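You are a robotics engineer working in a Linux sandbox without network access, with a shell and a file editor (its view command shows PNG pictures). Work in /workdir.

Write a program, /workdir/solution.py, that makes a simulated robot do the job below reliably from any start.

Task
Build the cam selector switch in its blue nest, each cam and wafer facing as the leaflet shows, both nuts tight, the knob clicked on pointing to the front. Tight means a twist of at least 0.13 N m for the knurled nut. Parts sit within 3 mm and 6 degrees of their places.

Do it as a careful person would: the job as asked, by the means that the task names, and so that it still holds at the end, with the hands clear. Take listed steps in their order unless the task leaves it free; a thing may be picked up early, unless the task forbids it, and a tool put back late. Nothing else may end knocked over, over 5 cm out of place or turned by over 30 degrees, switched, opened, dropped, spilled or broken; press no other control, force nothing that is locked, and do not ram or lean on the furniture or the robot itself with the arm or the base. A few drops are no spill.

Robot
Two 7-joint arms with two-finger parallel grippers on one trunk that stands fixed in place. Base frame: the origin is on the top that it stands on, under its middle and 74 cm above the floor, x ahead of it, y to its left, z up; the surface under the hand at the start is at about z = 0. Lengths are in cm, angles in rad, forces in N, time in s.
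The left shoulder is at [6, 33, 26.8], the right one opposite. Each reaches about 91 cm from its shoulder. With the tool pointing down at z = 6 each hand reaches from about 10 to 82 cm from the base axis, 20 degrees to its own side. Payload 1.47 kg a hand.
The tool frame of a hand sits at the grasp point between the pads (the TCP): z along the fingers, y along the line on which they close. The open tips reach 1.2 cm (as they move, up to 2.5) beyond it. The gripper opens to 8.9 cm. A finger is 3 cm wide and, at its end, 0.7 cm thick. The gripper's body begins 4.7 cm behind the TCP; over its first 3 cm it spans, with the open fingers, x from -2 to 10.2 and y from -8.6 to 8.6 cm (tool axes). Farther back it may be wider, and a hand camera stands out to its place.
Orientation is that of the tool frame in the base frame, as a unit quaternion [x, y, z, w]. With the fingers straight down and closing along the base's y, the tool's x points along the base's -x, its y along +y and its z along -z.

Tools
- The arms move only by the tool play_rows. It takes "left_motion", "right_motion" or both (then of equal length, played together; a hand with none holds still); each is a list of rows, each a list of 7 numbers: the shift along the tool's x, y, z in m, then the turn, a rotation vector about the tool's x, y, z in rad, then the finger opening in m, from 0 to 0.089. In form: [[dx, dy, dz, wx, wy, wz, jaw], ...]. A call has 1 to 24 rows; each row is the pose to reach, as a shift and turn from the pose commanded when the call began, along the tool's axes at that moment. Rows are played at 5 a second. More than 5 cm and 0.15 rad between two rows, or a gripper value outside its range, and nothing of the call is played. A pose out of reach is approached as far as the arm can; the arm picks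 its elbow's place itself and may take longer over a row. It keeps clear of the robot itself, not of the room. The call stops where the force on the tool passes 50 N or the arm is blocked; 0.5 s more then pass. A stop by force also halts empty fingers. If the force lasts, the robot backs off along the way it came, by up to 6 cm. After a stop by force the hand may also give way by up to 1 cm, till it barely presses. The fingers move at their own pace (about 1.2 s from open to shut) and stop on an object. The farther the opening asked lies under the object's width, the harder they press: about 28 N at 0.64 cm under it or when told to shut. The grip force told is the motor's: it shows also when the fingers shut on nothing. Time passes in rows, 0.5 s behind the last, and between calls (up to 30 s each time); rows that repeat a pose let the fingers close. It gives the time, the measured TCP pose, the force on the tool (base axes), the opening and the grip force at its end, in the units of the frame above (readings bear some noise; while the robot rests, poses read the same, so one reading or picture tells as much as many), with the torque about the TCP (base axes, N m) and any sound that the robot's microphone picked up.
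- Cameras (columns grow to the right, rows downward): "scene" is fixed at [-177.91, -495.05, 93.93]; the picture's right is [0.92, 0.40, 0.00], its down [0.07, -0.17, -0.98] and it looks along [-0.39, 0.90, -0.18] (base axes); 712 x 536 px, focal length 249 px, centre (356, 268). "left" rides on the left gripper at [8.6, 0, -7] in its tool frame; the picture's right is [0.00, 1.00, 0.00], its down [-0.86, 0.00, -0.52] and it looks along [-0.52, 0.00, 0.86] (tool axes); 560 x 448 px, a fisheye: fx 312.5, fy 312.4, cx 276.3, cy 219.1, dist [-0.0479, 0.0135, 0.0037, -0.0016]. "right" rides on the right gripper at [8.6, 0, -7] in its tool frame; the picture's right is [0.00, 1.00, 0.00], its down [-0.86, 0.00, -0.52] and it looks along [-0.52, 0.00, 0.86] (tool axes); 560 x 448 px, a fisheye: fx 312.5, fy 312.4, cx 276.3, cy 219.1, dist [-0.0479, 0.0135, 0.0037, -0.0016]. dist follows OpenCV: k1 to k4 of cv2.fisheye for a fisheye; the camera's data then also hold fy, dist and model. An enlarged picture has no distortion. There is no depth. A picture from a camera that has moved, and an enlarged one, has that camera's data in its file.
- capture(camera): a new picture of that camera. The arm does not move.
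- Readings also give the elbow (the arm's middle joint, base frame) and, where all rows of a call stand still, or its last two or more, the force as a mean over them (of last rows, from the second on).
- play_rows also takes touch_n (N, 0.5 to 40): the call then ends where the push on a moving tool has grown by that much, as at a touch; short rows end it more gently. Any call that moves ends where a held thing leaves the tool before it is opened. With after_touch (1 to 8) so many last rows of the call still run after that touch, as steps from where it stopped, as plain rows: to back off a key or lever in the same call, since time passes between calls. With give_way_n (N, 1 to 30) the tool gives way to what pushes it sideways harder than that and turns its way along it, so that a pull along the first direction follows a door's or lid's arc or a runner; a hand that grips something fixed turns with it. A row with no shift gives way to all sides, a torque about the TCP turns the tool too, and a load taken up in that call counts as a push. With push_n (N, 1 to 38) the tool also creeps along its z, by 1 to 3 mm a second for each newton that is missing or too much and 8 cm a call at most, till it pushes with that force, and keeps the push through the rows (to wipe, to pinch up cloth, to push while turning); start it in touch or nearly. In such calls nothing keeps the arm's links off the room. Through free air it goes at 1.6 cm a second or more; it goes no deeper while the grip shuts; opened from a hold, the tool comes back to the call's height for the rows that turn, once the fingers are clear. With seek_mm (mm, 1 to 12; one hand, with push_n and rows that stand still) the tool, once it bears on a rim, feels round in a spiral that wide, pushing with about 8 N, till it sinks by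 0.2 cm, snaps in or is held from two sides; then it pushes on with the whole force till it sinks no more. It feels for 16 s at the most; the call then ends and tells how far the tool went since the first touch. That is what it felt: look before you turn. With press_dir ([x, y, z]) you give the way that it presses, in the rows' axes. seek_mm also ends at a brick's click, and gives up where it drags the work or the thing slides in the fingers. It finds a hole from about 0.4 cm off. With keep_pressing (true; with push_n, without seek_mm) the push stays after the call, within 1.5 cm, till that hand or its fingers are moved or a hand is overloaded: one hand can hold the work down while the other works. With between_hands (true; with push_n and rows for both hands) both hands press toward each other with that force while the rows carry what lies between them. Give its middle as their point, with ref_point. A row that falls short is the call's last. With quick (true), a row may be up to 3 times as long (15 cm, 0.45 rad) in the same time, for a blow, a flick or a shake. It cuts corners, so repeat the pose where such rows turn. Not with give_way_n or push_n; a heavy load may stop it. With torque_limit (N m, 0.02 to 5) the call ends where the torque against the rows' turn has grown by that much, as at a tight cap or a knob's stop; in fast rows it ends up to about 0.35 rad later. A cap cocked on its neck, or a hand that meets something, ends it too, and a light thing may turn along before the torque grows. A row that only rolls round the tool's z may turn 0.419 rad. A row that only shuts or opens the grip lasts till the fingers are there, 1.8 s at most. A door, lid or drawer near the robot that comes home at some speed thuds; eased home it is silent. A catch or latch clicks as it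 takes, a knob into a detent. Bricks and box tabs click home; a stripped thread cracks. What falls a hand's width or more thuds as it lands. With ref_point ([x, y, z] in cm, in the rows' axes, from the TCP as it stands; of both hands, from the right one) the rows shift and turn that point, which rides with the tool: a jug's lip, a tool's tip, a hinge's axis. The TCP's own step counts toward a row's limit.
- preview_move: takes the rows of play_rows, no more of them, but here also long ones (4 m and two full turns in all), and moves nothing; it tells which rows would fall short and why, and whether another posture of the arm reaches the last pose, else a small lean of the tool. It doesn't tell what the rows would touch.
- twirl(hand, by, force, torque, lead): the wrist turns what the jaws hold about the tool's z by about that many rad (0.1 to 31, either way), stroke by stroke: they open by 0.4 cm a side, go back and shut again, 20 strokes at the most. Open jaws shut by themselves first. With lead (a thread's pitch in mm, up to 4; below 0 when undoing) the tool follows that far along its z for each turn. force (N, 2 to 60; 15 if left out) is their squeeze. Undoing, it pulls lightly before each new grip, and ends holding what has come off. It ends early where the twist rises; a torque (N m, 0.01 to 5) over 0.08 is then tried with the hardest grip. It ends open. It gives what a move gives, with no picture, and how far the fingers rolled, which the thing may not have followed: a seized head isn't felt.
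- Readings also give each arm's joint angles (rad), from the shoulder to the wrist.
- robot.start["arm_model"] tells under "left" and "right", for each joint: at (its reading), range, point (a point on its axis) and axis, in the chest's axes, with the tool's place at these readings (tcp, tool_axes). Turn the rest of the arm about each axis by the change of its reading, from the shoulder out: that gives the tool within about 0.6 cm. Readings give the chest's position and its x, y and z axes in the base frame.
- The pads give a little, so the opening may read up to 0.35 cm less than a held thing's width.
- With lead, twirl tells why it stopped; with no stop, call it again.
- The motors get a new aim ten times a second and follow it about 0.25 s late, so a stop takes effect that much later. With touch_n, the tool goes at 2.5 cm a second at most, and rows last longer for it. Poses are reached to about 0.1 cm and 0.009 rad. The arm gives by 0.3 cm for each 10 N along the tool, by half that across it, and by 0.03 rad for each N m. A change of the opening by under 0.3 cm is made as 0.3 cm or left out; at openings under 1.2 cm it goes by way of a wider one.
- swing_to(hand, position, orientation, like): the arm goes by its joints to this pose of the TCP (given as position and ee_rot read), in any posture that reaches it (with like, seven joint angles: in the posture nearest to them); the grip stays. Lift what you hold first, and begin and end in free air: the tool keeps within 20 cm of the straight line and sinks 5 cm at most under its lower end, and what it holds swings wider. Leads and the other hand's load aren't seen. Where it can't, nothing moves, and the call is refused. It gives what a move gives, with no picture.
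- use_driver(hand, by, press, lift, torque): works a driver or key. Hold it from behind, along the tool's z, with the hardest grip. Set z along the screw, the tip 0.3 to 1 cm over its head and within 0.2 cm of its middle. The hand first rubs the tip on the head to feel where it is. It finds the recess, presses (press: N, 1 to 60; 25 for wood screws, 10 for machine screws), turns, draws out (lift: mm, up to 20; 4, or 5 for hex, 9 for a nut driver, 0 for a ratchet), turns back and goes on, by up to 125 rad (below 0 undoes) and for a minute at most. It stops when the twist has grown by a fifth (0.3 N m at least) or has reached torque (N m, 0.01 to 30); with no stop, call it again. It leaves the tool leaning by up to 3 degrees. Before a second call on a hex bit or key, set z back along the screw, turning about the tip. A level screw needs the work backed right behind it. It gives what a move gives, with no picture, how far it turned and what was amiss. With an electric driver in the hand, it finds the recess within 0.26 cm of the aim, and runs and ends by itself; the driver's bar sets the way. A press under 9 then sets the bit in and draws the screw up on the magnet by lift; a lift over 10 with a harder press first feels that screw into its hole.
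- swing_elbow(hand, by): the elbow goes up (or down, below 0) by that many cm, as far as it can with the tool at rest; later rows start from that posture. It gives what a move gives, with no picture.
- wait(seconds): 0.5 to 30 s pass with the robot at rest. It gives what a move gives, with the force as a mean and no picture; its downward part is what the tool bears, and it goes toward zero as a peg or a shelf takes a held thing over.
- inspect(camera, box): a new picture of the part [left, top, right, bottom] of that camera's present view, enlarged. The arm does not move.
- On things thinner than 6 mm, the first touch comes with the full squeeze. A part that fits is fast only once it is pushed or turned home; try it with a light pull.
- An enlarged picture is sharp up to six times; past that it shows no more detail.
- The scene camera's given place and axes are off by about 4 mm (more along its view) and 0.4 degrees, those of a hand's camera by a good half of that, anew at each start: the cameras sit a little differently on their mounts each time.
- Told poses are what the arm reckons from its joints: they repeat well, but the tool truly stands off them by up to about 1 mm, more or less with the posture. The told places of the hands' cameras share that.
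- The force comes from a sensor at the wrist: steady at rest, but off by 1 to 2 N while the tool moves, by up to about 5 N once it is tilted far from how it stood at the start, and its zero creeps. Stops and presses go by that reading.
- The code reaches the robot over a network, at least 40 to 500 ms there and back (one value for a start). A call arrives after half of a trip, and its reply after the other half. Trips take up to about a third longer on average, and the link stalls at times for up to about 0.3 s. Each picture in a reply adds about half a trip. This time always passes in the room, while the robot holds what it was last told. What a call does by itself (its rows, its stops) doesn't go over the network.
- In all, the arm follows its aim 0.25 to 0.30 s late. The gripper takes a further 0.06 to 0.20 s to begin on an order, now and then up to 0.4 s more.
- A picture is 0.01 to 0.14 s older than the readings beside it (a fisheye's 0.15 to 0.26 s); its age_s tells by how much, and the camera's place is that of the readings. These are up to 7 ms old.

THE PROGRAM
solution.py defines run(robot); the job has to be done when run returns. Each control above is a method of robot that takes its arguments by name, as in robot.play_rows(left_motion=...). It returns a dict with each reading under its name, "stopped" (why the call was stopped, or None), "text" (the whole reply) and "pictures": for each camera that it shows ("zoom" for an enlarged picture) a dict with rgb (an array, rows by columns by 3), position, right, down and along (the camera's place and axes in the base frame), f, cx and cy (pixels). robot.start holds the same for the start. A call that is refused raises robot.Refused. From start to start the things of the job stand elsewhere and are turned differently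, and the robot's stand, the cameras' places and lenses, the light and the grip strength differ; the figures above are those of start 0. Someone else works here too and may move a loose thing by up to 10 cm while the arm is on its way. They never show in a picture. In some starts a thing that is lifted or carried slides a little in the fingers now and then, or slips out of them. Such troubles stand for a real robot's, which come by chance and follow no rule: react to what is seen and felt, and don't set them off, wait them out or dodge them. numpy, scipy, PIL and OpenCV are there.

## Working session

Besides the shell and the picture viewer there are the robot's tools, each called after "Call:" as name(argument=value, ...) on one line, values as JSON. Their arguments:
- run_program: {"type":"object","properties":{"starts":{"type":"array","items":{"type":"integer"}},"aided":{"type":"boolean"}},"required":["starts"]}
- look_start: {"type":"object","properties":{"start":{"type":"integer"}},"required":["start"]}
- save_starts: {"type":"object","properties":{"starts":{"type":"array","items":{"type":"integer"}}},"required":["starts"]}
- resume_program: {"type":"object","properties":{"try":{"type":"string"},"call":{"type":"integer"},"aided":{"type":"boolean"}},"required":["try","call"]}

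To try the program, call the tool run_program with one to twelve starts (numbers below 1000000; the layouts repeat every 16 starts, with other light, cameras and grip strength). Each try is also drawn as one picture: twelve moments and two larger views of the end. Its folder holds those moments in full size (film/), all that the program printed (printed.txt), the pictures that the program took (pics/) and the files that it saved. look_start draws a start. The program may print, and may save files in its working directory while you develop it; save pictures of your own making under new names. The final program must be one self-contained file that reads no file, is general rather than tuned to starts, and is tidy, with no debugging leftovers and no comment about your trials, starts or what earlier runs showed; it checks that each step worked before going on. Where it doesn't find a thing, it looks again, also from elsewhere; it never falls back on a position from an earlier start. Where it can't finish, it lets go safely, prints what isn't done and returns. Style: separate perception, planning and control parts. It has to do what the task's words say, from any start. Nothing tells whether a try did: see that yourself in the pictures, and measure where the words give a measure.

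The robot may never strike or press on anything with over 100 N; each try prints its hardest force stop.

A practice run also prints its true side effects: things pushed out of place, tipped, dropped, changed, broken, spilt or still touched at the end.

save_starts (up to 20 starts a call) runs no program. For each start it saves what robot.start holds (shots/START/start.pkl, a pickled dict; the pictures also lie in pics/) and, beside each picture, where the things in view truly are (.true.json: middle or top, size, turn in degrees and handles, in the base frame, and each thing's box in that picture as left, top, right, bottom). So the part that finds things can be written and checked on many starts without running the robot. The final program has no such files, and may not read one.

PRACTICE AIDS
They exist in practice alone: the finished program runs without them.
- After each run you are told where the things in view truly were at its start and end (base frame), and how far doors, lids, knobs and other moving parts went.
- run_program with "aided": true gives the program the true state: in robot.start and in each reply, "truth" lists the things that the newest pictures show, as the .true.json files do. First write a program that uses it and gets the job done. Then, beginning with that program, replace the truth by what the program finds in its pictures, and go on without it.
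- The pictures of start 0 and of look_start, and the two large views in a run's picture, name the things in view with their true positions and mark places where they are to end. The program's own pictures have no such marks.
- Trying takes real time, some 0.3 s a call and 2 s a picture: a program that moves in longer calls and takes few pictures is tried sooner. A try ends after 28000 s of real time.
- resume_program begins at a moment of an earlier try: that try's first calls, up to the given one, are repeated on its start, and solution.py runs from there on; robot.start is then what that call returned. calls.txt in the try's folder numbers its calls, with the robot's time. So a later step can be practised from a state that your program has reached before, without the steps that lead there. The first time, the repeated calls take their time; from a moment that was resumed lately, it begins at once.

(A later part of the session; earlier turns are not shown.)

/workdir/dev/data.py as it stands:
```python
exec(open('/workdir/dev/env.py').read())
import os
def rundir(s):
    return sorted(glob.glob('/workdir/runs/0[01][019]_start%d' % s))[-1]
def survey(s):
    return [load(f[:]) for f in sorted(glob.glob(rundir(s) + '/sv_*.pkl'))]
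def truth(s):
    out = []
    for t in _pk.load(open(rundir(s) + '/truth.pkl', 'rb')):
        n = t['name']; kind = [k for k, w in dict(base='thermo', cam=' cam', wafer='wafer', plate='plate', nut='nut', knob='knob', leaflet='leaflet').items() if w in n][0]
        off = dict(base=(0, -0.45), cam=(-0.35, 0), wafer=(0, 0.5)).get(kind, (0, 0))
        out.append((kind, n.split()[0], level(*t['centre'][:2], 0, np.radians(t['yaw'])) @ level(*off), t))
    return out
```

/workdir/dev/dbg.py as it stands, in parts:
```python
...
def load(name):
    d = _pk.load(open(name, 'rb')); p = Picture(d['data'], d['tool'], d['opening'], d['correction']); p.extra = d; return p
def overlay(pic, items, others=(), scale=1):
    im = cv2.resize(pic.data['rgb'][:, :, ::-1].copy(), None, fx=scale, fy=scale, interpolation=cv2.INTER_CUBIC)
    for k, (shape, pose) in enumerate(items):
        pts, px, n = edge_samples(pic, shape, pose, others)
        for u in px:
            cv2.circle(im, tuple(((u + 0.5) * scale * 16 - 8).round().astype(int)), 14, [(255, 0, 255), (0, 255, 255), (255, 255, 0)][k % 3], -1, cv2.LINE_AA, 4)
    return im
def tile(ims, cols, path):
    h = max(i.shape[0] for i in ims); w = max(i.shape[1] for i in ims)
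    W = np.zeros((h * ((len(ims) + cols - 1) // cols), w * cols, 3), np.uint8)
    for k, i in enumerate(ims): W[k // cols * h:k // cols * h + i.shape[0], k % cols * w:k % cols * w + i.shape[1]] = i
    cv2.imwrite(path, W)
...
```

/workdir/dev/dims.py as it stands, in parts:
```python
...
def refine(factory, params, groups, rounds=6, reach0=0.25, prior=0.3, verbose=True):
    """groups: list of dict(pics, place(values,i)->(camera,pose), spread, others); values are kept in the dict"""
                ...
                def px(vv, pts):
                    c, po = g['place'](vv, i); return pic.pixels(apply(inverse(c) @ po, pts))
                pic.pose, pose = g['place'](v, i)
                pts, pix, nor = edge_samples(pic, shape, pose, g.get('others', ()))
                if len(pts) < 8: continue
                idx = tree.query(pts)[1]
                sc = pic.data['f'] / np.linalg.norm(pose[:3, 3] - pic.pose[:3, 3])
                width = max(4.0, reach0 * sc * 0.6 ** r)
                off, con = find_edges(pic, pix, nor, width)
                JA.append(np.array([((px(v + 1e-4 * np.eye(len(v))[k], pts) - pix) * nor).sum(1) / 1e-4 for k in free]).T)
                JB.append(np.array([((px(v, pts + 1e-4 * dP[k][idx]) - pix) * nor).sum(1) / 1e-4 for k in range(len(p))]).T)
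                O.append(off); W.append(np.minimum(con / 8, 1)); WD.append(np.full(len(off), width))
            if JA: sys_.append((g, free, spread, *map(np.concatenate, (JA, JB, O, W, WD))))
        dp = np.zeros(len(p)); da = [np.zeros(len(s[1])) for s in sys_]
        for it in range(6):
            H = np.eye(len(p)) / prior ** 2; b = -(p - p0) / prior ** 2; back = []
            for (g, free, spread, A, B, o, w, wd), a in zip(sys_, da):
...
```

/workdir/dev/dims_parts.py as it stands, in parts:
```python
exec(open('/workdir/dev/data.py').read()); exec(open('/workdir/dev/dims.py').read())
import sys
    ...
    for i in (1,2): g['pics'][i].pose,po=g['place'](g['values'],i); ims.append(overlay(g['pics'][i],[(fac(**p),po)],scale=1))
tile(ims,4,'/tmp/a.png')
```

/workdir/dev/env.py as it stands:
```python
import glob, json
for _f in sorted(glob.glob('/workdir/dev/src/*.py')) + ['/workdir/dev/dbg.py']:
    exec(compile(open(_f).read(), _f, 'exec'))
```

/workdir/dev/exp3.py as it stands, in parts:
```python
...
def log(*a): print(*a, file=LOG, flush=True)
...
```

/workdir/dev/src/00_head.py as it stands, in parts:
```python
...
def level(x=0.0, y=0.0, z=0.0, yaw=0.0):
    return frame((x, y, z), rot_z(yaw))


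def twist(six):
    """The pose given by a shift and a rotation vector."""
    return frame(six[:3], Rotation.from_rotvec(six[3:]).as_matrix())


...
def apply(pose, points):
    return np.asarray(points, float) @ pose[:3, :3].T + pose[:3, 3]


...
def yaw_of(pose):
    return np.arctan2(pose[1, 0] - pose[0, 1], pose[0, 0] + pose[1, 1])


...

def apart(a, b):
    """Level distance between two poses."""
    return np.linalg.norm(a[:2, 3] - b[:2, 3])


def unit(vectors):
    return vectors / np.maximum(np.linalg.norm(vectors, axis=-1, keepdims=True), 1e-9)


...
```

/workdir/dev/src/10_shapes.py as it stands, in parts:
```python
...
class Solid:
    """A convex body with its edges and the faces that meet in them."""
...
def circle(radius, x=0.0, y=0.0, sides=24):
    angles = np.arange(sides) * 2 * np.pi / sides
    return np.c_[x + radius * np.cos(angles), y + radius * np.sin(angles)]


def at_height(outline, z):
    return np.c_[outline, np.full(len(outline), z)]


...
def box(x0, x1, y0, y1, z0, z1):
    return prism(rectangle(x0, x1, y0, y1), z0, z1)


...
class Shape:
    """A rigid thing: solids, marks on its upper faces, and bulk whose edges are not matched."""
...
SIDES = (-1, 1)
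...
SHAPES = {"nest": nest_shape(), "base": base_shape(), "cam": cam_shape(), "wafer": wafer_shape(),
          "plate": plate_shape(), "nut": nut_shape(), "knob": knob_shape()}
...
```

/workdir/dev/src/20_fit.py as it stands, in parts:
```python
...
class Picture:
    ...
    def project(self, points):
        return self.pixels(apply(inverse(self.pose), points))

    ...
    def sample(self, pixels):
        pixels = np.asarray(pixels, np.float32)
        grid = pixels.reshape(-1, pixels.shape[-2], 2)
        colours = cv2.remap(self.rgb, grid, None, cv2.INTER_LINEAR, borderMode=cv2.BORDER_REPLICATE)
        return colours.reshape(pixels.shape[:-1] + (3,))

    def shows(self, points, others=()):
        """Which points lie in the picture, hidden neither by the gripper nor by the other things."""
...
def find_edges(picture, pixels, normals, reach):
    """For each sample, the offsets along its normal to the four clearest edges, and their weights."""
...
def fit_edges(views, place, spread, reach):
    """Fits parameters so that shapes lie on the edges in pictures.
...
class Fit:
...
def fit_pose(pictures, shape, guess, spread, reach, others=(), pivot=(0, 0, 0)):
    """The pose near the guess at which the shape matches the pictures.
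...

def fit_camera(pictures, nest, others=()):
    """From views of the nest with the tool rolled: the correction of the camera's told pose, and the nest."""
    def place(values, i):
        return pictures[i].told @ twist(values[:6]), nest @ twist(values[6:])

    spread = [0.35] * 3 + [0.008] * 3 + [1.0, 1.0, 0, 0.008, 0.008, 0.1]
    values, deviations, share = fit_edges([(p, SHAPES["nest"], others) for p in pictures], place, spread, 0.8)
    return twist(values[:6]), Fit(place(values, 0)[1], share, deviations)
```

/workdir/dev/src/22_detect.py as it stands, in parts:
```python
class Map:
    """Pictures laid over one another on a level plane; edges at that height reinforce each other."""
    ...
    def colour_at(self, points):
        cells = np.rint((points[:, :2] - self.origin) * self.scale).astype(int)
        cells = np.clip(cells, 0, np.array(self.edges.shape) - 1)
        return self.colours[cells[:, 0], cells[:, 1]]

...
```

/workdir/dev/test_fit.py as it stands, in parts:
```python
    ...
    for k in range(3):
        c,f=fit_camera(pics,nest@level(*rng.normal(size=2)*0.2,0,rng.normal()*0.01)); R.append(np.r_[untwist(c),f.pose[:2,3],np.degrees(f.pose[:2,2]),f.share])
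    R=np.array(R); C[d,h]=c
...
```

```bash
cd /workdir; python3 - <<'E'
s=open('dev/src/20_fit.py').read()
i=s.index("def fit_camera")
s=s[:i]+'''def fit_camera(high, low, nest, others=()):
    """From views of the nest with the tool rolled, at two heights: the camera's correction, and the nest."""
    pictures = high + low

    def place(values, i):
        drift = level(*values[12:]) if i < len(high) else level()
        return pictures[i].told @ twist(values[:6]), drift @ nest @ twist(values[6:12])

    spread = [0.35] * 3 + [0.008] * 3 + [1.0, 1.0, 0, 0.008, 0.008, 0.1] + [0.1] * 3
    values, deviations, share = fit_edges([(p, SHAPES["nest"], others) for p in pictures], place, spread, 0.8)
    return twist(values[:6]), Fit(flattened(place(values, len(high))[1]), share, deviations)


'''
open('dev/src/20_fit.py','w').write(s)
s=open('dev/src/00_head.py').read()
s=s.replace('''def apart(a, b):''','''def flattened(pose):
    return level(*pose[:3, 3], yaw_of(pose))


def apart(a, b):''')
open('dev/src/00_head.py','w').write(s)
s=open('dev/test_fit.py').read()
s=s.replace("fit_camera(pics,","fit_camera(pics[:3],pics[3:],").replace("if 1 or","if 'start16' in d or")
open('dev/test_fit.py','w').write(s)
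E
python3 dev/test_fit.py | grep -v "^start[23][0789]"
cat >> dev/data.py <<'E'
RUNS = sorted(glob.glob('/workdir/runs/009_*') + glob.glob('/workdir/runs/01[012]_*'))
def rundir(s):
    return [r for r in RUNS if r.endswith('start%d' % s)][-1]
STARTS = sorted(int(r.split('start')[-1]) for r in RUNS)
E
cat > /tmp/t.py <<'E'
exec(open('/workdir/dev/data.py').read())
from collections import defaultdict
S=defaultdict(list)
def feat(c): 
    l=np.log(c+12); return np.r_[l[0]-l[1],l[2]-l[1],l.mean()]
for s in STARTS:
    pics=survey(s)
    for kind,name,pose,t in truth(s):
        if kind=='leaflet' or t['tilt']>3: continue
        pts=dict(cam=at_height(circle(.75,sides=10),1.07),nut=at_height(circle(.62,sides=10),1.08),knob=at_height(circle(1.,sides=10),2),
          wafer=at_height(np.array([(i*3.3,j) for i in SIDES for j in (-1.6,-1,1,1.6)]),1.09),plate=at_height(np.array([(i*2.2,j) for i in SIDES for j in (-1.5,0,1.5)]),.2),
          base=at_height(np.array([(i*2.,j) for i in SIDES for j in (-1.3,0,1.3)]),2.84))[kind]
        ring=at_height(circle(SHAPES[kind].radius+2,sides=16),0)
        m=Map(pics,pts[0,2],(pose[0,3]-8,pose[0,3]+8,pose[1,3]-8,pose[1,3]+8))
        c=feat(np.median(m.colour_at(apply(pose,pts)),0)); b=feat(np.median(m.colour_at(apply(pose,ring)),0))
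        S[name if kind=='cam' else kind].append(np.r_[c,c-b]); S['bench'].append(np.r_[b,0,0,0])
for k,v in S.items():
    v=np.array(v); print('%-7s'%k,' '.join('%5.2f %5.2f %5.2f |'%(v[:,i].min(),np.median(v[:,i]),v[:,i].max()) for i in range(6)))
E
python3 /tmp/t.py
```

```text
010_start4 right [ -0.029   0.031   0.07    0.001  -0.001  -0.001  30.504 -17.989   0.      0.      0.834] ptp 0.001 0.83 t 0.32
012_start16 left [-0.092  0.07   0.176  0.001  0.002  0.003 30.568 -2.921  0.     0.     0.936] ptp 0.001 0.94 t 0.34
012_start16 right [ 0.016  0.12   0.66   0.002 -0.005 -0.002 30.486 -3.029  0.     0.     0.938] ptp 0.001 0.94 t 0.34
012_start27 left [  0.185   0.096   0.041  -0.006   0.     -0.001  30.506 -13.041   0.      0.      0.926] ptp 0.001 0.93 t 0.34
start16 cam z -0.03 sh 1.00 med [0.014 0.018 0.146 1.   ] max [0.029 0.031 0.274] 1.00 t 0.04
start16 wafer z -0.03 sh 0.84 med [0.041 0.011 0.115 0.986] max [0.08  0.063 0.215] 0.98 t 0.07
start16 plate z 0.05 sh 0.95 med [0.015 0.018 0.037 0.938] max [0.02  0.045 0.094] 0.93 t 0.06
start16 knob z -0.05 sh 0.94 med [0.032 0.02  0.399 0.964] max [0.043 0.046 0.828] 0.94 t 0.05
start16 base z 0.04 sh 0.93 med [0.019 0.034 0.066 0.954] max [0.075 0.051 0.113] 0.94 t 0.10
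base    -0.01  0.02  0.07 | -0.15 -0.08 -0.00 |  4.73  5.01  5.56 |  0.05  0.12  0.17 |  0.10  0.18  0.22 |  0.23  0.54  0.84 |
bench   -0.19 -0.08  0.04 | -0.36 -0.25 -0.12 |  4.18  4.59  5.12 |  0.00  0.00  0.00 |  0.00  0.00  0.00 |  0.00  0.00  0.00 |
red      0.74  1.06  1.29 | -0.25 -0.19 -0.08 |  4.39  4.67  4.89 |  0.83  1.17  1.36 |  0.04  0.08  0.15 |  0.04  0.11  0.17 |
wafer    0.18  0.28  0.39 | -0.26 -0.17 -0.07 |  4.20  4.56  4.89 |  0.25  0.34  0.48 |  0.05  0.07  0.11 | -0.20 -0.10 -0.03 |
yellow   0.02  0.13  0.20 | -1.35 -0.87 -0.50 |  4.91  5.07  5.38 |  0.05  0.18  0.28 | -1.06 -0.65 -0.26 |  0.28  0.45  0.52 |
blue    -0.55 -0.42 -0.28 |  0.39  0.51  0.58 |  4.58  4.69  5.15 | -0.38 -0.32 -0.19 |  0.63  0.79  0.86 |  0.10  0.25  0.33 |
green   -0.89 -0.70 -0.51 | -0.70 -0.57 -0.47 |  4.38  4.76  5.12 | -0.83 -0.62 -0.45 | -0.42 -0.34 -0.26 | -0.02  0.16  0.22 |
plate   -0.04  0.01  0.04 | -0.11 -0.04  0.01 |  4.82  5.07  5.53 |  0.05  0.11  0.16 |  0.19  0.21  0.27 |  0.22  0.52  0.84 |
nut      0.01  0.12  0.21 | -0.72 -0.53 -0.12 |  4.74  5.12  5.52 | -0.02  0.18  0.31 | -0.46 -0.28  0.09 |  0.17  0.45  0.68 |
knob    -0.00  0.05  0.11 | -0.13 -0.07 -0.01 |  3.89  4.25  5.00 |  0.11  0.15  0.19 |  0.14  0.19  0.24 | -0.46 -0.29 -0.02 |
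```

```bash
cd /workdir; cat > /tmp/t.py <<'E'
exec(open('/workdir/dev/data.py').read())
ims=[]
for s in range(16):
    pics=survey(s); L=[p for k,n,p,t in truth(s) if k=='leaflet'][0]
    u,v=np.meshgrid(np.linspace(-21,21,630),np.linspace(1,0,420))
    pts=apply(L,np.stack([u,-9.65*(1-v),26.5*v],-1).reshape(-1,3))
    best=np.zeros(len(pts)); out=np.zeros((len(pts),3))
    n=L[:3,:3]@unit(np.array([0,-26.5,9.65]))
    for p in pics:
        r=p.pose[:3,3]-pts; w=(r@n)/(r**2).sum(1)*p.shows(pts)
        c=p.sample(p.project(pts).reshape(420,630,2)).reshape(-1,3)
        out[w>best]=c[w>best]; best=np.maximum(best,w)
    im=out.reshape(420,630,3)[:,:,::-1].astype(np.uint8).copy(); cv2.putText(im,str(s),(5,30),0,1,(0,0,255),2)
    ims.append(cv2.resize(im,(510,340),interpolation=cv2.INTER_AREA))
tile(ims,4,'/tmp/a.png')
E
python3 /tmp/t.py
```

```text
(no output)
```

View /tmp/a.png

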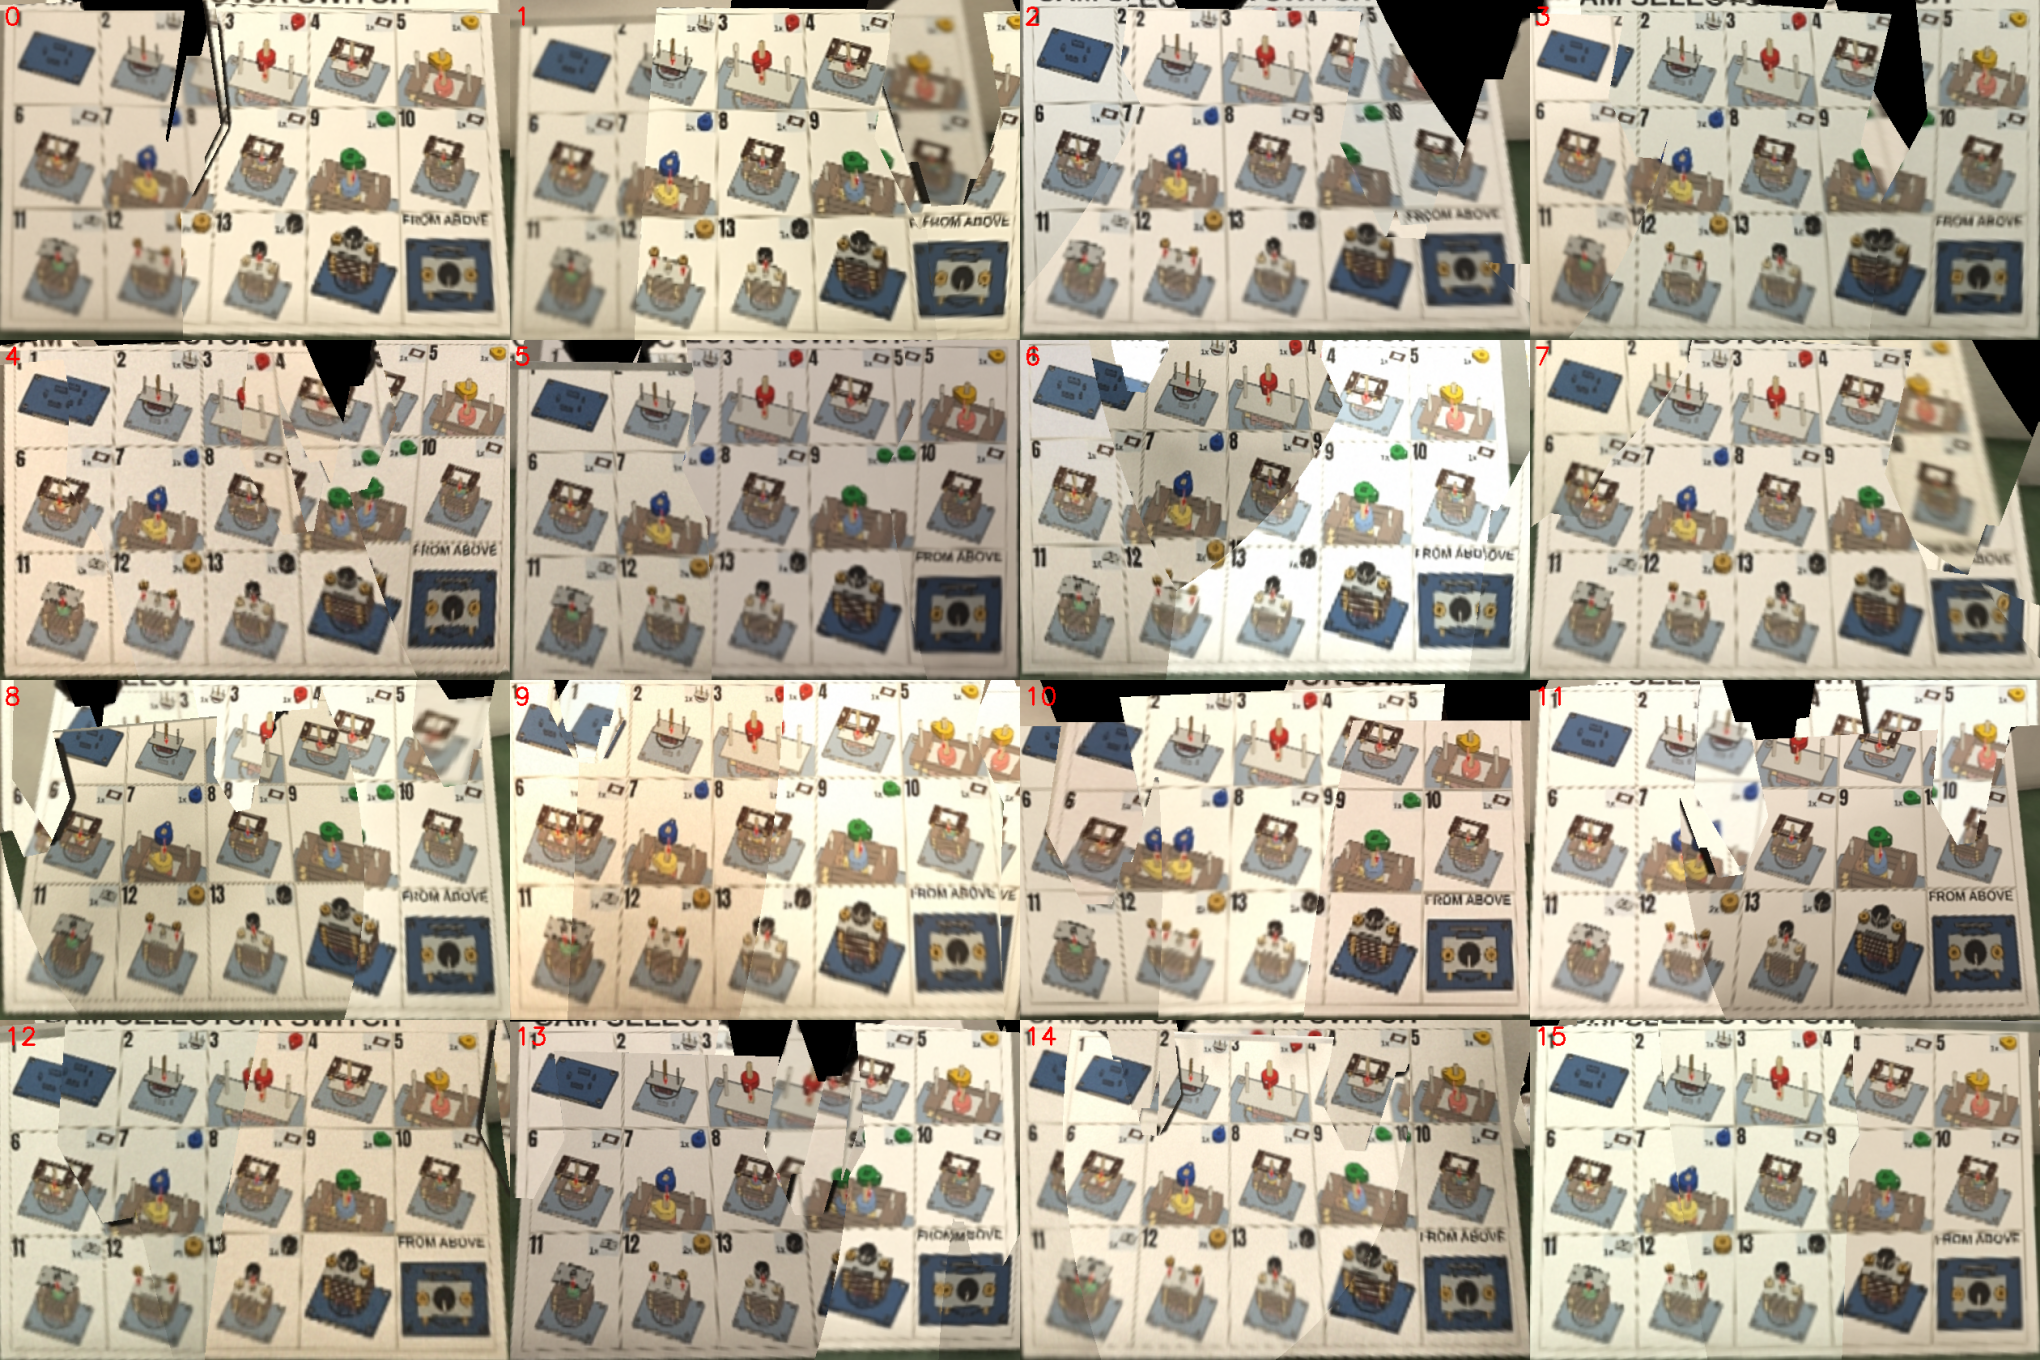

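```bash
cd /workdir; cat > /tmp/t.py <<'E'
exec(open('/workdir/dev/data.py').read())
for s in (0,5,9,12,14):
    pics=survey(s); L=[p for k,n,p,t in truth(s) if k=='leaflet'][0]
    u,v=np.meshgrid(np.linspace(-19,19,200),np.linspace(0.85,0.05,130)); R={}
    for front in (-9.65,-9.3,-9.0):
      for rec in np.arange(5,10.1,0.5):
        pts=apply(L,np.stack([u,front+rec*v,26.5*v],-1).reshape(-1,3)); C=[];W=[]
        for p in pics:
            c=np.log(p.sample(p.project(pts).reshape(130,200,2)).mean(2)+20); C.append((c-cv2.GaussianBlur(c,(0,0),6)).ravel()); W.append(p.shows(pts))
        C=np.array(C)*W; R[front,rec]=((C.sum(0)**2-(C**2).sum(0)).sum())/(C**2).sum()
    print(s,max(R,key=R.get))
E
python3 /tmp/t.py; python3 -c "
from PIL import Image
im=Image.open('/workdir/start0/pics/000_scene.png'); print(im.size)"; ls runs/002_start0 runs/003_start0 runs/005_start0 runs/006_start0 runs/007_start0 | tr '\n' ' '
```

```text
0 (-9.0, np.float64(10.0))
5 (-9.0, np.float64(10.0))
9 (-9.0, np.float64(10.0))
12 (-9.0, np.float64(10.0))
14 (-9.0, np.float64(10.0))
(712, 536)
runs/002_start0: calls.txt film film.png leaf.pkl leaf.png leafz.pkl leafz.png pics printed.txt solution.py  runs/003_start0: calls.txt film film.png panel01.pkl panel01.png panel02.pkl panel02.png panel03.pkl panel03.png panel04.pkl panel04.png panel05.pkl panel05.png panel06.pkl panel06.png panel07.pkl panel07.png panel08.pkl panel08.png panel09.pkl panel09.png panel10.pkl panel10.png panel11.pkl panel11.png panel12.pkl panel12.png panel13.pkl panel13.png panel14.pkl panel14.png panel15.pkl panel15.png pics printed.txt solution.py  runs/005_start0: calls.txt film film.png fing00.pkl fing00.png fing22.pkl fing22.png fing30.pkl fing30.png fing49.pkl fing49.png fing60.pkl fing60.png fing89.pkl fing89.png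 fing_side.pkl fing_side.png full.pkl full.png pics printed.txt solution.py  runs/006_start0: calls.txt film film.png pics printed.txt solution.py  runs/007_start0: calls.txt film film.png pics printed.txt solution.py 
```

```bash
cd /workdir; sed -i 's/(-9.65,-9.3,-9.0)/(-9.65,-9.3,-9.0,-8.6)/; s/np.arange(5,10.1,0.5)/np.arange(9,19.1,0.5)/; s/(0,5,9,12,14)/(0,9,14)/' /tmp/t.py; python3 /tmp/t.py
```

```text
0 (-9.65, np.float64(15.5))
9 (-9.65, np.float64(14.5))
14 (-9.65, np.float64(15.0))
```

```bash
cd /workdir; cat > /tmp/t.py <<'E'
exec(open('/workdir/dev/data.py').read()); exec(open('/workdir/dev/dims.py').read())
def rod(x0,x1,y,z,r):
    c=circle(r,y,z,12); return Solid([(x,a,b) for x in (x0,x1) for a,b in c])
def bulb(x0,x1,y,z,r):
    return Shape([rod(x0,x1,y,z,r)],bulk=[box(-4.1,4.1,-2.2,2.2,2.7,2.84),box(-2.2,2.2,-1.7,1.7,0,2.7)])
gs=[]
for d in sorted(glob.glob('runs/012_start*')):
    pics=[load(f) for f in sorted(glob.glob(d+'/part_base_*'))]
    G=pics[0].extra['guess']; h='left' if G[1,3]>0 else 'right'
    cal=[load(f) for f in sorted(glob.glob(d+'/cal_%s*'%h))]; c,_=fit_camera(cal[:3],cal[3:],cal[0].extra['guess'])
    for p in pics: p.pose=p.told@c
    f=fit_pose(pics,SHAPES['base'],G,[.5,.5,.1,.005,.005,.1],0.5)
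    gs.append(dict(pics=pics,place=lambda v,i,f=f,t=[p.pose.copy() for p in pics]:(t[i],f.pose@level(*v)),spread=[.02]*3))
import dims_shim
E
cat > dev/dims.py.new <<'E'
E
rm dev/dims.py.new
python3 - <<'E'
s=open('/workdir/dev/dims.py').read()
s=s.replace("off, con = find_edges(pic, pix, nor, width)","off, con = find_edges(pic, pix, nor, width); kk = (con * np.exp(-(off / width) ** 2)).argmax(1); off, con = off[np.arange(len(kk)), kk], 8 * con[np.arange(len(kk)), kk]")
open('/workdir/dev/dims.py','w').write(s)
s=open('/tmp/t.py').read().replace("import dims_shim",'''
P=dict(x0=-3.3,x1=3.3,y=3.85,z=0.3,r=0.25)
for k in range(2): P=refine(bulb,P,gs,rounds=5,reach0=0.4 if k==0 else 0.15)
g=gs[3]; ims=[overlay(p,[(bulb(**P),g['place'](g['values'],0)[1])]) for p in g['pics'][2:]]
def stand(x0,x1,y,h,w,t):
    return Shape([box(i*x0,i*x1,-y,y,0,h) for i in SIDES]+[box(-x0,x0,-w,w,0,t)],spacing=0.2)
gs=[]
for s in (16,27,28,29,30):
    d=rundir(s); pics=survey(s); C={}
    for h in ('left','right'):
        cal=[load(f) for f in sorted(glob.glob(d+'/cal_%s*'%h))]; C[h],f=fit_camera(cal[:3],cal[3:],cal[0].extra['guess'])
    for i,p in enumerate(pics): p.pose=p.told@C['left' if i<5 else 'right']
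    gs.append(dict(pics=pics,place=lambda v,i,f=f,t=[p.pose.copy() for p in pics]:(t[i],f.pose@level(15+v[0],-5+v[1],0,v[2])),spread=[.3,.3,.05]))
P=dict(x0=2.1,x1=2.85,y=1.7,h=0.8,w=0.6,t=0.2)
for k in range(2): P=refine(stand,P,gs,rounds=5,reach0=0.4 if k==0 else 0.15)
print([g['values'] for g in gs])
tile(ims,2,'/tmp/a.png')
''')
open('/tmp/t.py','w').write(s)
E
python3 /tmp/t.py
```

```text
share 0.87 med 0.54 x0=-2.936(0.018) x1=3.211(0.053) y=3.697(0.010) z=0.454(0.020) r=0.202(0.003)
share 0.87 med 0.55 x0=-2.924(0.017) x1=3.207(0.049) y=3.697(0.010) z=0.462(0.019) r=0.202(0.003)
share 0.92 med 0.41 x0=2.006(0.019) x1=2.813(0.018) y=1.785(0.019) h=0.964(0.027) w=0.754(0.016) t=0.202(0.087)
share 0.92 med 0.42 x0=2.005(0.019) x1=2.812(0.018) y=1.785(0.019) h=0.966(0.027) w=0.755(0.016) t=0.202(0.087)
[array([ 0.026, -0.024,  0.001]), array([ 0.064,  0.09 , -0.003]), array([-0.126, -0.032,  0.01 ]), array([ 0.013, -0.014,  0.   ]), array([-0.013, -0.019,  0.004])]
```

View /tmp/a.png

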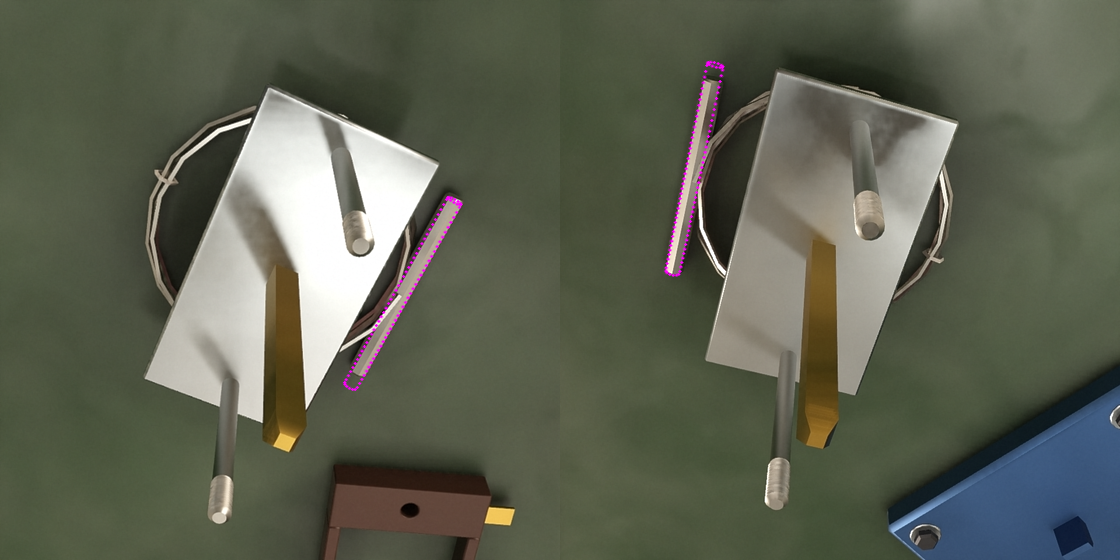

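```bash
cd /workdir; ls; ls dev dev/src runs; wc -l dev/src/*.py dev/*.py; nproc
```

```text
__pycache__
dev
pics
runs
shots
solution.py
start0
dev:
build.sh
data.py
dbg.py
dims.py
dims_parts.py
env.py
exp1.py
exp2.py
exp3.py
kin0.py
lib0.py
mont.py
rect.py
src
test_fit.py

dev/src:
00_head.py
10_shapes.py
20_fit.py
22_detect.py
30_kin.py
40_arm.py

runs:
002_start0
003_start0
004_start0
005_start0
006_start0
007_start0
008_start0
009_start0
009_start2
010_start1
010_start3
010_start4
010_start5
010_start6
010_start7
010_start8
011_start10
011_start11
011_start12
011_start13
011_start14
011_start15
011_start9
012_start16
012_start27
012_start28
012_start29
012_start30
   88 dev/src/00_head.py
  199 dev/src/10_shapes.py
  192 dev/src/20_fit.py
   75 dev/src/22_detect.py
   91 dev/src/30_kin.py
   93 dev/src/40_arm.py
   17 dev/data.py
   20 dev/dbg.py
   49 dev/dims.py
   51 dev/dims_parts.py
    3 dev/env.py
   54 dev/exp1.py
   50 dev/exp2.py
   70 dev/exp3.py
   36 dev/kin0.py
   55 dev/lib0.py
   15 dev/mont.py
   20 dev/rect.py
   26 dev/test_fit.py
 1204 total
2
```

```bash
cd /workdir; cat dev/src/00_head.py dev/src/10_shapes.py
```

```text
"""Builds the cam selector switch in its nest with two arms and their hand cameras.

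Lengths are in cm and angles in rad. A pose is a 4 x 4 matrix in the base frame.
The file has five parts: geometry, shapes, perception, planning and control.
"""
import itertools
from dataclasses import dataclass, field

import cv2
import numpy as np
from scipy import fft, ndimage
from scipy.spatial import ConvexHull
from scipy.spatial.transform import Rotation

# ======================================================================================
# Geometry
# ======================================================================================


def wrap(angle):
    return (angle + np.pi) % (2 * np.pi) - np.pi


def rot_z(angle):
    c, s, o = np.cos(angle), np.sin(angle), np.zeros(np.shape(angle))
    return np.stack([c, -s, o, s, c, o, o, o, o + 1], -1).reshape(o.shape + (3, 3))


def rot_y(angle):
    c, s, o = np.cos(angle), np.sin(angle), np.zeros(np.shape(angle))
    return np.stack([c, o, s, o, o + 1, o, -s, o, c], -1).reshape(o.shape + (3, 3))


def frame(position=(0, 0, 0), rotation=np.eye(3)):
    pose = np.eye(4)
    pose[:3, :3], pose[:3, 3] = rotation, position
    return pose


def level(x=0.0, y=0.0, z=0.0, yaw=0.0):
    return frame((x, y, z), rot_z(yaw))


def twist(six):
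    """The pose given by a shift and a rotation vector."""
    return frame(six[:3], Rotation.from_rotvec(six[3:]).as_matrix())


def untwist(pose):
    return np.r_[pose[:3, 3], Rotation.from_matrix(pose[:3, :3]).as_rotvec()]


def inverse(pose):
    return frame(-pose[:3, :3].T @ pose[:3, 3], pose[:3, :3].T)


def apply(pose, points):
    return np.asarray(points, float) @ pose[:3, :3].T + pose[:3, 3]


def raised(pose, height):
    return level(z=height) @ pose


def yaw_of(pose):
    return np.arctan2(pose[1, 0] - pose[0, 1], pose[0, 0] + pose[1, 1])


def tilt_of(pose):
    return np.arccos(np.clip(pose[2, 2], -1, 1))


def flattened(pose):
    return level(*pose[:3, 3], yaw_of(pose))


def apart(a, b):
    """Level distance between two poses."""
    return np.linalg.norm(a[:2, 3] - b[:2, 3])


def unit(vectors):
    return vectors / np.maximum(np.linalg.norm(vectors, axis=-1, keepdims=True), 1e-9)


DOWN = frame(rotation=np.diag([-1.0, 1.0, -1.0]))  # tool pointing down, its camera toward -x


# ======================================================================================
# Shapes: the parts, the furniture and the gripper as convex solids and drawn outlines
# ======================================================================================


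class Solid:
    """A convex body with its edges and the faces that meet in them."""

    def __init__(self, corners):
        corners = np.asarray(corners, float)
        hull = ConvexHull(corners)
        self.corners = corners[hull.vertices]
        self.planes = np.unique(hull.equations.round(6), axis=0)
        edges = [(*corners[np.delete(hull.simplices[i], k)], hull.equations[i, :3], hull.equations[j, :3])
                 for i, others in enumerate(hull.neighbors) for k, j in enumerate(others)
                 if i < j and hull.equations[i, :3] @ hull.equations[j, :3] < 0.9999]
        self.edges = np.array(edges)

    def distance(self, points):
        """A lower bound of the distance; below 0 inside."""
        return (points @ self.planes[:, :3].T + self.planes[:, 3]).max(-1)

    def hides(self, points, eye, margin):
        """Whether the body, grown by the margin, stands between the points and the eye."""
        outside = points @ self.planes[:, :3].T + self.planes[:, 3] - margin
        rate = (eye - points) @ self.planes[:, :3].T
        rate = np.where(np.abs(rate) < 1e-9, 1e-9, rate)
        crossing = -outside / rate
        enters = np.where(rate < 0, crossing, 0).max(1)
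        leaves = np.where(rate > 0, crossing, 1).min(1)
        return np.maximum(enters, 0) < np.minimum(leaves, 1)


def rectangle(x0, x1, y0, y1):
    return np.array([(x0, y0), (x1, y0), (x1, y1), (x0, y1)], float)


def circle(radius, x=0.0, y=0.0, sides=24):
    angles = np.arange(sides) * 2 * np.pi / sides
    return np.c_[x + radius * np.cos(angles), y + radius * np.sin(angles)]


def at_height(outline, z):
    return np.c_[outline, np.full(len(outline), z)]


def loft(*sections):
    return Solid(np.vstack([at_height(outline, z) for outline, z in sections]))


def prism(outline, z0, z1):
    return loft((outline, z0), (outline, z1))


def box(x0, x1, y0, y1, z0, z1):
    return prism(rectangle(x0, x1, y0, y1), z0, z1)


def square(half):
    return rectangle(-half, half, -half, half)


class Shape:
    """A rigid thing: solids, marks on its upper faces, and bulk whose edges are not matched."""

    def __init__(self, solids, marks=(), bulk=(), spacing=0.15):
        self.solids = list(solids) + list(bulk)
        self.corners = np.vstack([solid.corners for solid in self.solids])
        self.low, self.high = self.corners.min(0), self.corners.max(0)
        self.radius = np.linalg.norm(self.corners[:, :2], axis=1).max()
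        up = np.array([0, 0, 1.0])
        samples = [self._sample([(a, b, up, up) for a, b in zip(mark, np.roll(mark, -1, 0))], spacing)
                   for mark in marks]
        for solid in solids:
            own = self._sample(solid.edges, spacing)
            for other in self.solids:
                if other is not solid:
                    own = own[other.distance(own[:, 0]) > 0.02]
            samples.append(own)
        samples = np.concatenate(samples) if samples else np.zeros((0, 4, 3))
        self.points, self.tangents, self.faces = samples[:, 0], samples[:, 1], samples[:, 2:]
        bend = (self.faces[:, 0] * self.faces[:, 1]).sum(1)
        self.drawn = (bend < 0.75) | (bend > 0.99999)

    @staticmethod
    def _sample(edges, spacing):
        samples = []
        for a, b, first, second in edges:
            count = max(1, round(np.linalg.norm(b - a) / spacing))
            samples += [(a + (b - a) * (k + 0.5) / count, unit(b - a), first, second) for k in range(count)]
        return np.array(samples)

    def distance(self, points):
        return np.min([solid.distance(points) for solid in self.solids], axis=0)

    def hides(self, points, eye, margin):
        return np.any([solid.hides(points, eye, margin) for solid in self.solids], axis=0)

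    def seen_from(self, eye):
        """Which edge samples show from a point given in the shape's own frame."""
        facing = (self.faces * unit(eye - self.points)[:, None]).sum(2) > 0
        shown = np.flatnonzero((facing[:, 0] != facing[:, 1]) | (facing.all(1) & self.drawn))
        return shown[~self.hides(self.points[shown], eye, -0.01)]


# Each part's frame lies under its axis, on its lowest face. In the finished switch x runs
# along the line of the studs to the viewer's right, and -y is the front.
STUD_X = 3.3
LAYER = 1.09
CAM_HEIGHT = 1.07
NUT_HEIGHT = 1.08
KNOB_HEIGHT = 2.0
PLATE_THICKNESS = 0.22
NEST_TOP = 1.2
DECK_TOP = 2.84
STUD_TOP = 8.5
SHAFT_TOP = 10.2
SIDES = (-1, 1)


def nest_shape():
    bolts = [(5.5 * i, 4.0 * j) for i in SIDES for j in SIDES]
    slab = rectangle(-6.5, 6.5, -5.0, 5.0)
    top = rectangle(-6.305, 6.305, -4.805, 4.805)
    walls = [box(-2.9, 2.7, -2.2, 2.2, NEST_TOP, NEST_TOP + 1.2)]
    heads = [prism(circle(0.42, x, y, 12), NEST_TOP + 0.1, NEST_TOP + 0.48) for x, y in bolts]
    return Shape([loft((slab, 0.15), (slab, NEST_TOP - 0.2), (top, NEST_TOP))],
                 [at_height(circle(0.528, x, y), NEST_TOP + 0.05) for x, y in bolts], walls + heads, 0.3)


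def base_shape():
    """The bulb lies behind it, along +y."""
    deck = loft((rectangle(-4.1, 4.1, -2.2, 2.2), DECK_TOP - 0.04), (rectangle(-4.06, 4.06, -2.16, 2.16), DECK_TOP))
    shaft = loft((square(0.3), DECK_TOP), (square(0.3), SHAFT_TOP - 0.3), (square(0.155), SHAFT_TOP))
    studs = [prism(circle(0.23, i * STUD_X), DECK_TOP, STUD_TOP - 1.2) for i in SIDES]
    threads = [loft((circle(0.25, i * STUD_X), STUD_TOP - 1.2), (circle(0.25, i * STUD_X), STUD_TOP - 0.13),
                    (circle(0.15, i * STUD_X), STUD_TOP)) for i in SIDES]
    return Shape([deck, shaft, *studs, *threads], bulk=[box(-2.2, 2.2, -1.7, 1.7, 0, DECK_TOP - 0.1)])


def cam_shape():
    """The lobe points along x."""
    half = np.array([(0.5, 0.96), (1.75, 0.305), (1.826, 0.12)])
    return Shape([prism(circle(1.155), 0, CAM_HEIGHT), prism(np.r_[half, half * (1, -1)], 0, CAM_HEIGHT)],
                 [at_height(square(0.335), CAM_HEIGHT), at_height(circle(0.2, 1.42, sides=12), CAM_HEIGHT + 0.01)],
                 spacing=0.08)


def wafer_shape():
    """The tabs point along -y."""
    ends = [box(i * 2.42, i * 4.1, -2.43, 2.43, 0, LAYER) for i in SIDES]
    bars = [box(-2.42, 2.42, j * 2.075, j * 2.43, 0, LAYER) for j in SIDES]
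    tabs = [box(i * 2.68, i * 3.33, -3.46, -2.43, 0.53, 0.6) for i in SIDES]
    springs = [box(i * 2.15, i * 2.42, -1.45, 1.45, 0.2, 0.95) for i in SIDES]
    return Shape(ends + bars + tabs, [at_height(circle(0.3, i * STUD_X, sides=16), LAYER) for i in SIDES], springs)


def plate_shape():
    sheet = box(-4.1, 4.1, -2.43, 2.43, 0, PLATE_THICKNESS)
    lips = [box(-2.0, 2.0, j * 2.29, j * 2.435, PLATE_THICKNESS, 0.83) for j in SIDES]
    holes = [at_height(circle(0.31, i * STUD_X, sides=16), PLATE_THICKNESS) for i in SIDES]
    return Shape([sheet, prism(circle(0.675), PLATE_THICKNESS, 1.42), *lips], holes + [at_height(circle(0.475), 1.42)])


def nut_shape():
    return Shape([prism(circle(0.97), 0.27, NUT_HEIGHT)], [at_height(circle(0.29, sides=16), NUT_HEIGHT)],
                 [prism(circle(0.5, sides=12), 0, 0.24)], 0.08)


def knob_shape():
    """The pointer lies along -y."""
    return Shape([prism(circle(1.746, sides=36), 0, KNOB_HEIGHT), box(-0.128, 0.128, -1.865, -0.21, 0.2, 2.06)],
                 spacing=0.1)


SHAPES = {"nest": nest_shape(), "base": base_shape(), "cam": cam_shape(), "wafer": wafer_shape(),
          "plate": plate_shape(), "nut": nut_shape(), "knob": knob_shape()}

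CAMERA_MOUNT = frame((8.575, 0, -7), rot_y(-0.5435) @ rot_z(np.pi / 2))


def tip_reach(opening):
    """How far the finger tips stand beyond the TCP; they move on a 5.5 cm link."""
    return np.sqrt(5.5 ** 2 - (opening / 2 - 0.9) ** 2) - 3.0


def finger_boxes(opening):
    """The fingers and their links in the tool frame, each as x0, x1, y0, y1, z0, z1."""
    y, z = opening / 2, tip_reach(opening)
    half = [(1.5, y, y + 0.7, z - 4.3, z), (1.0, y, y + 1.35, z - 4.3, z - 1.05),
            (1.0, y, y + 1.7, z - 5.2, z - 3.9), (0.8, y + 0.5, y + 4.3, z - 8.0, z - 5.2)]
    return [(-x, x, j * y0, j * y1, z0, z1) for x, y0, y1, z0, z1 in half for j in SIDES]


def gripper_shape(opening):
    """What of the gripper its camera can see."""
    return Shape([], bulk=[box(*b) for b in finger_boxes(opening) + [(-2.2, 2.2, -5.2, 5.2, -12, -4.6)]])
```

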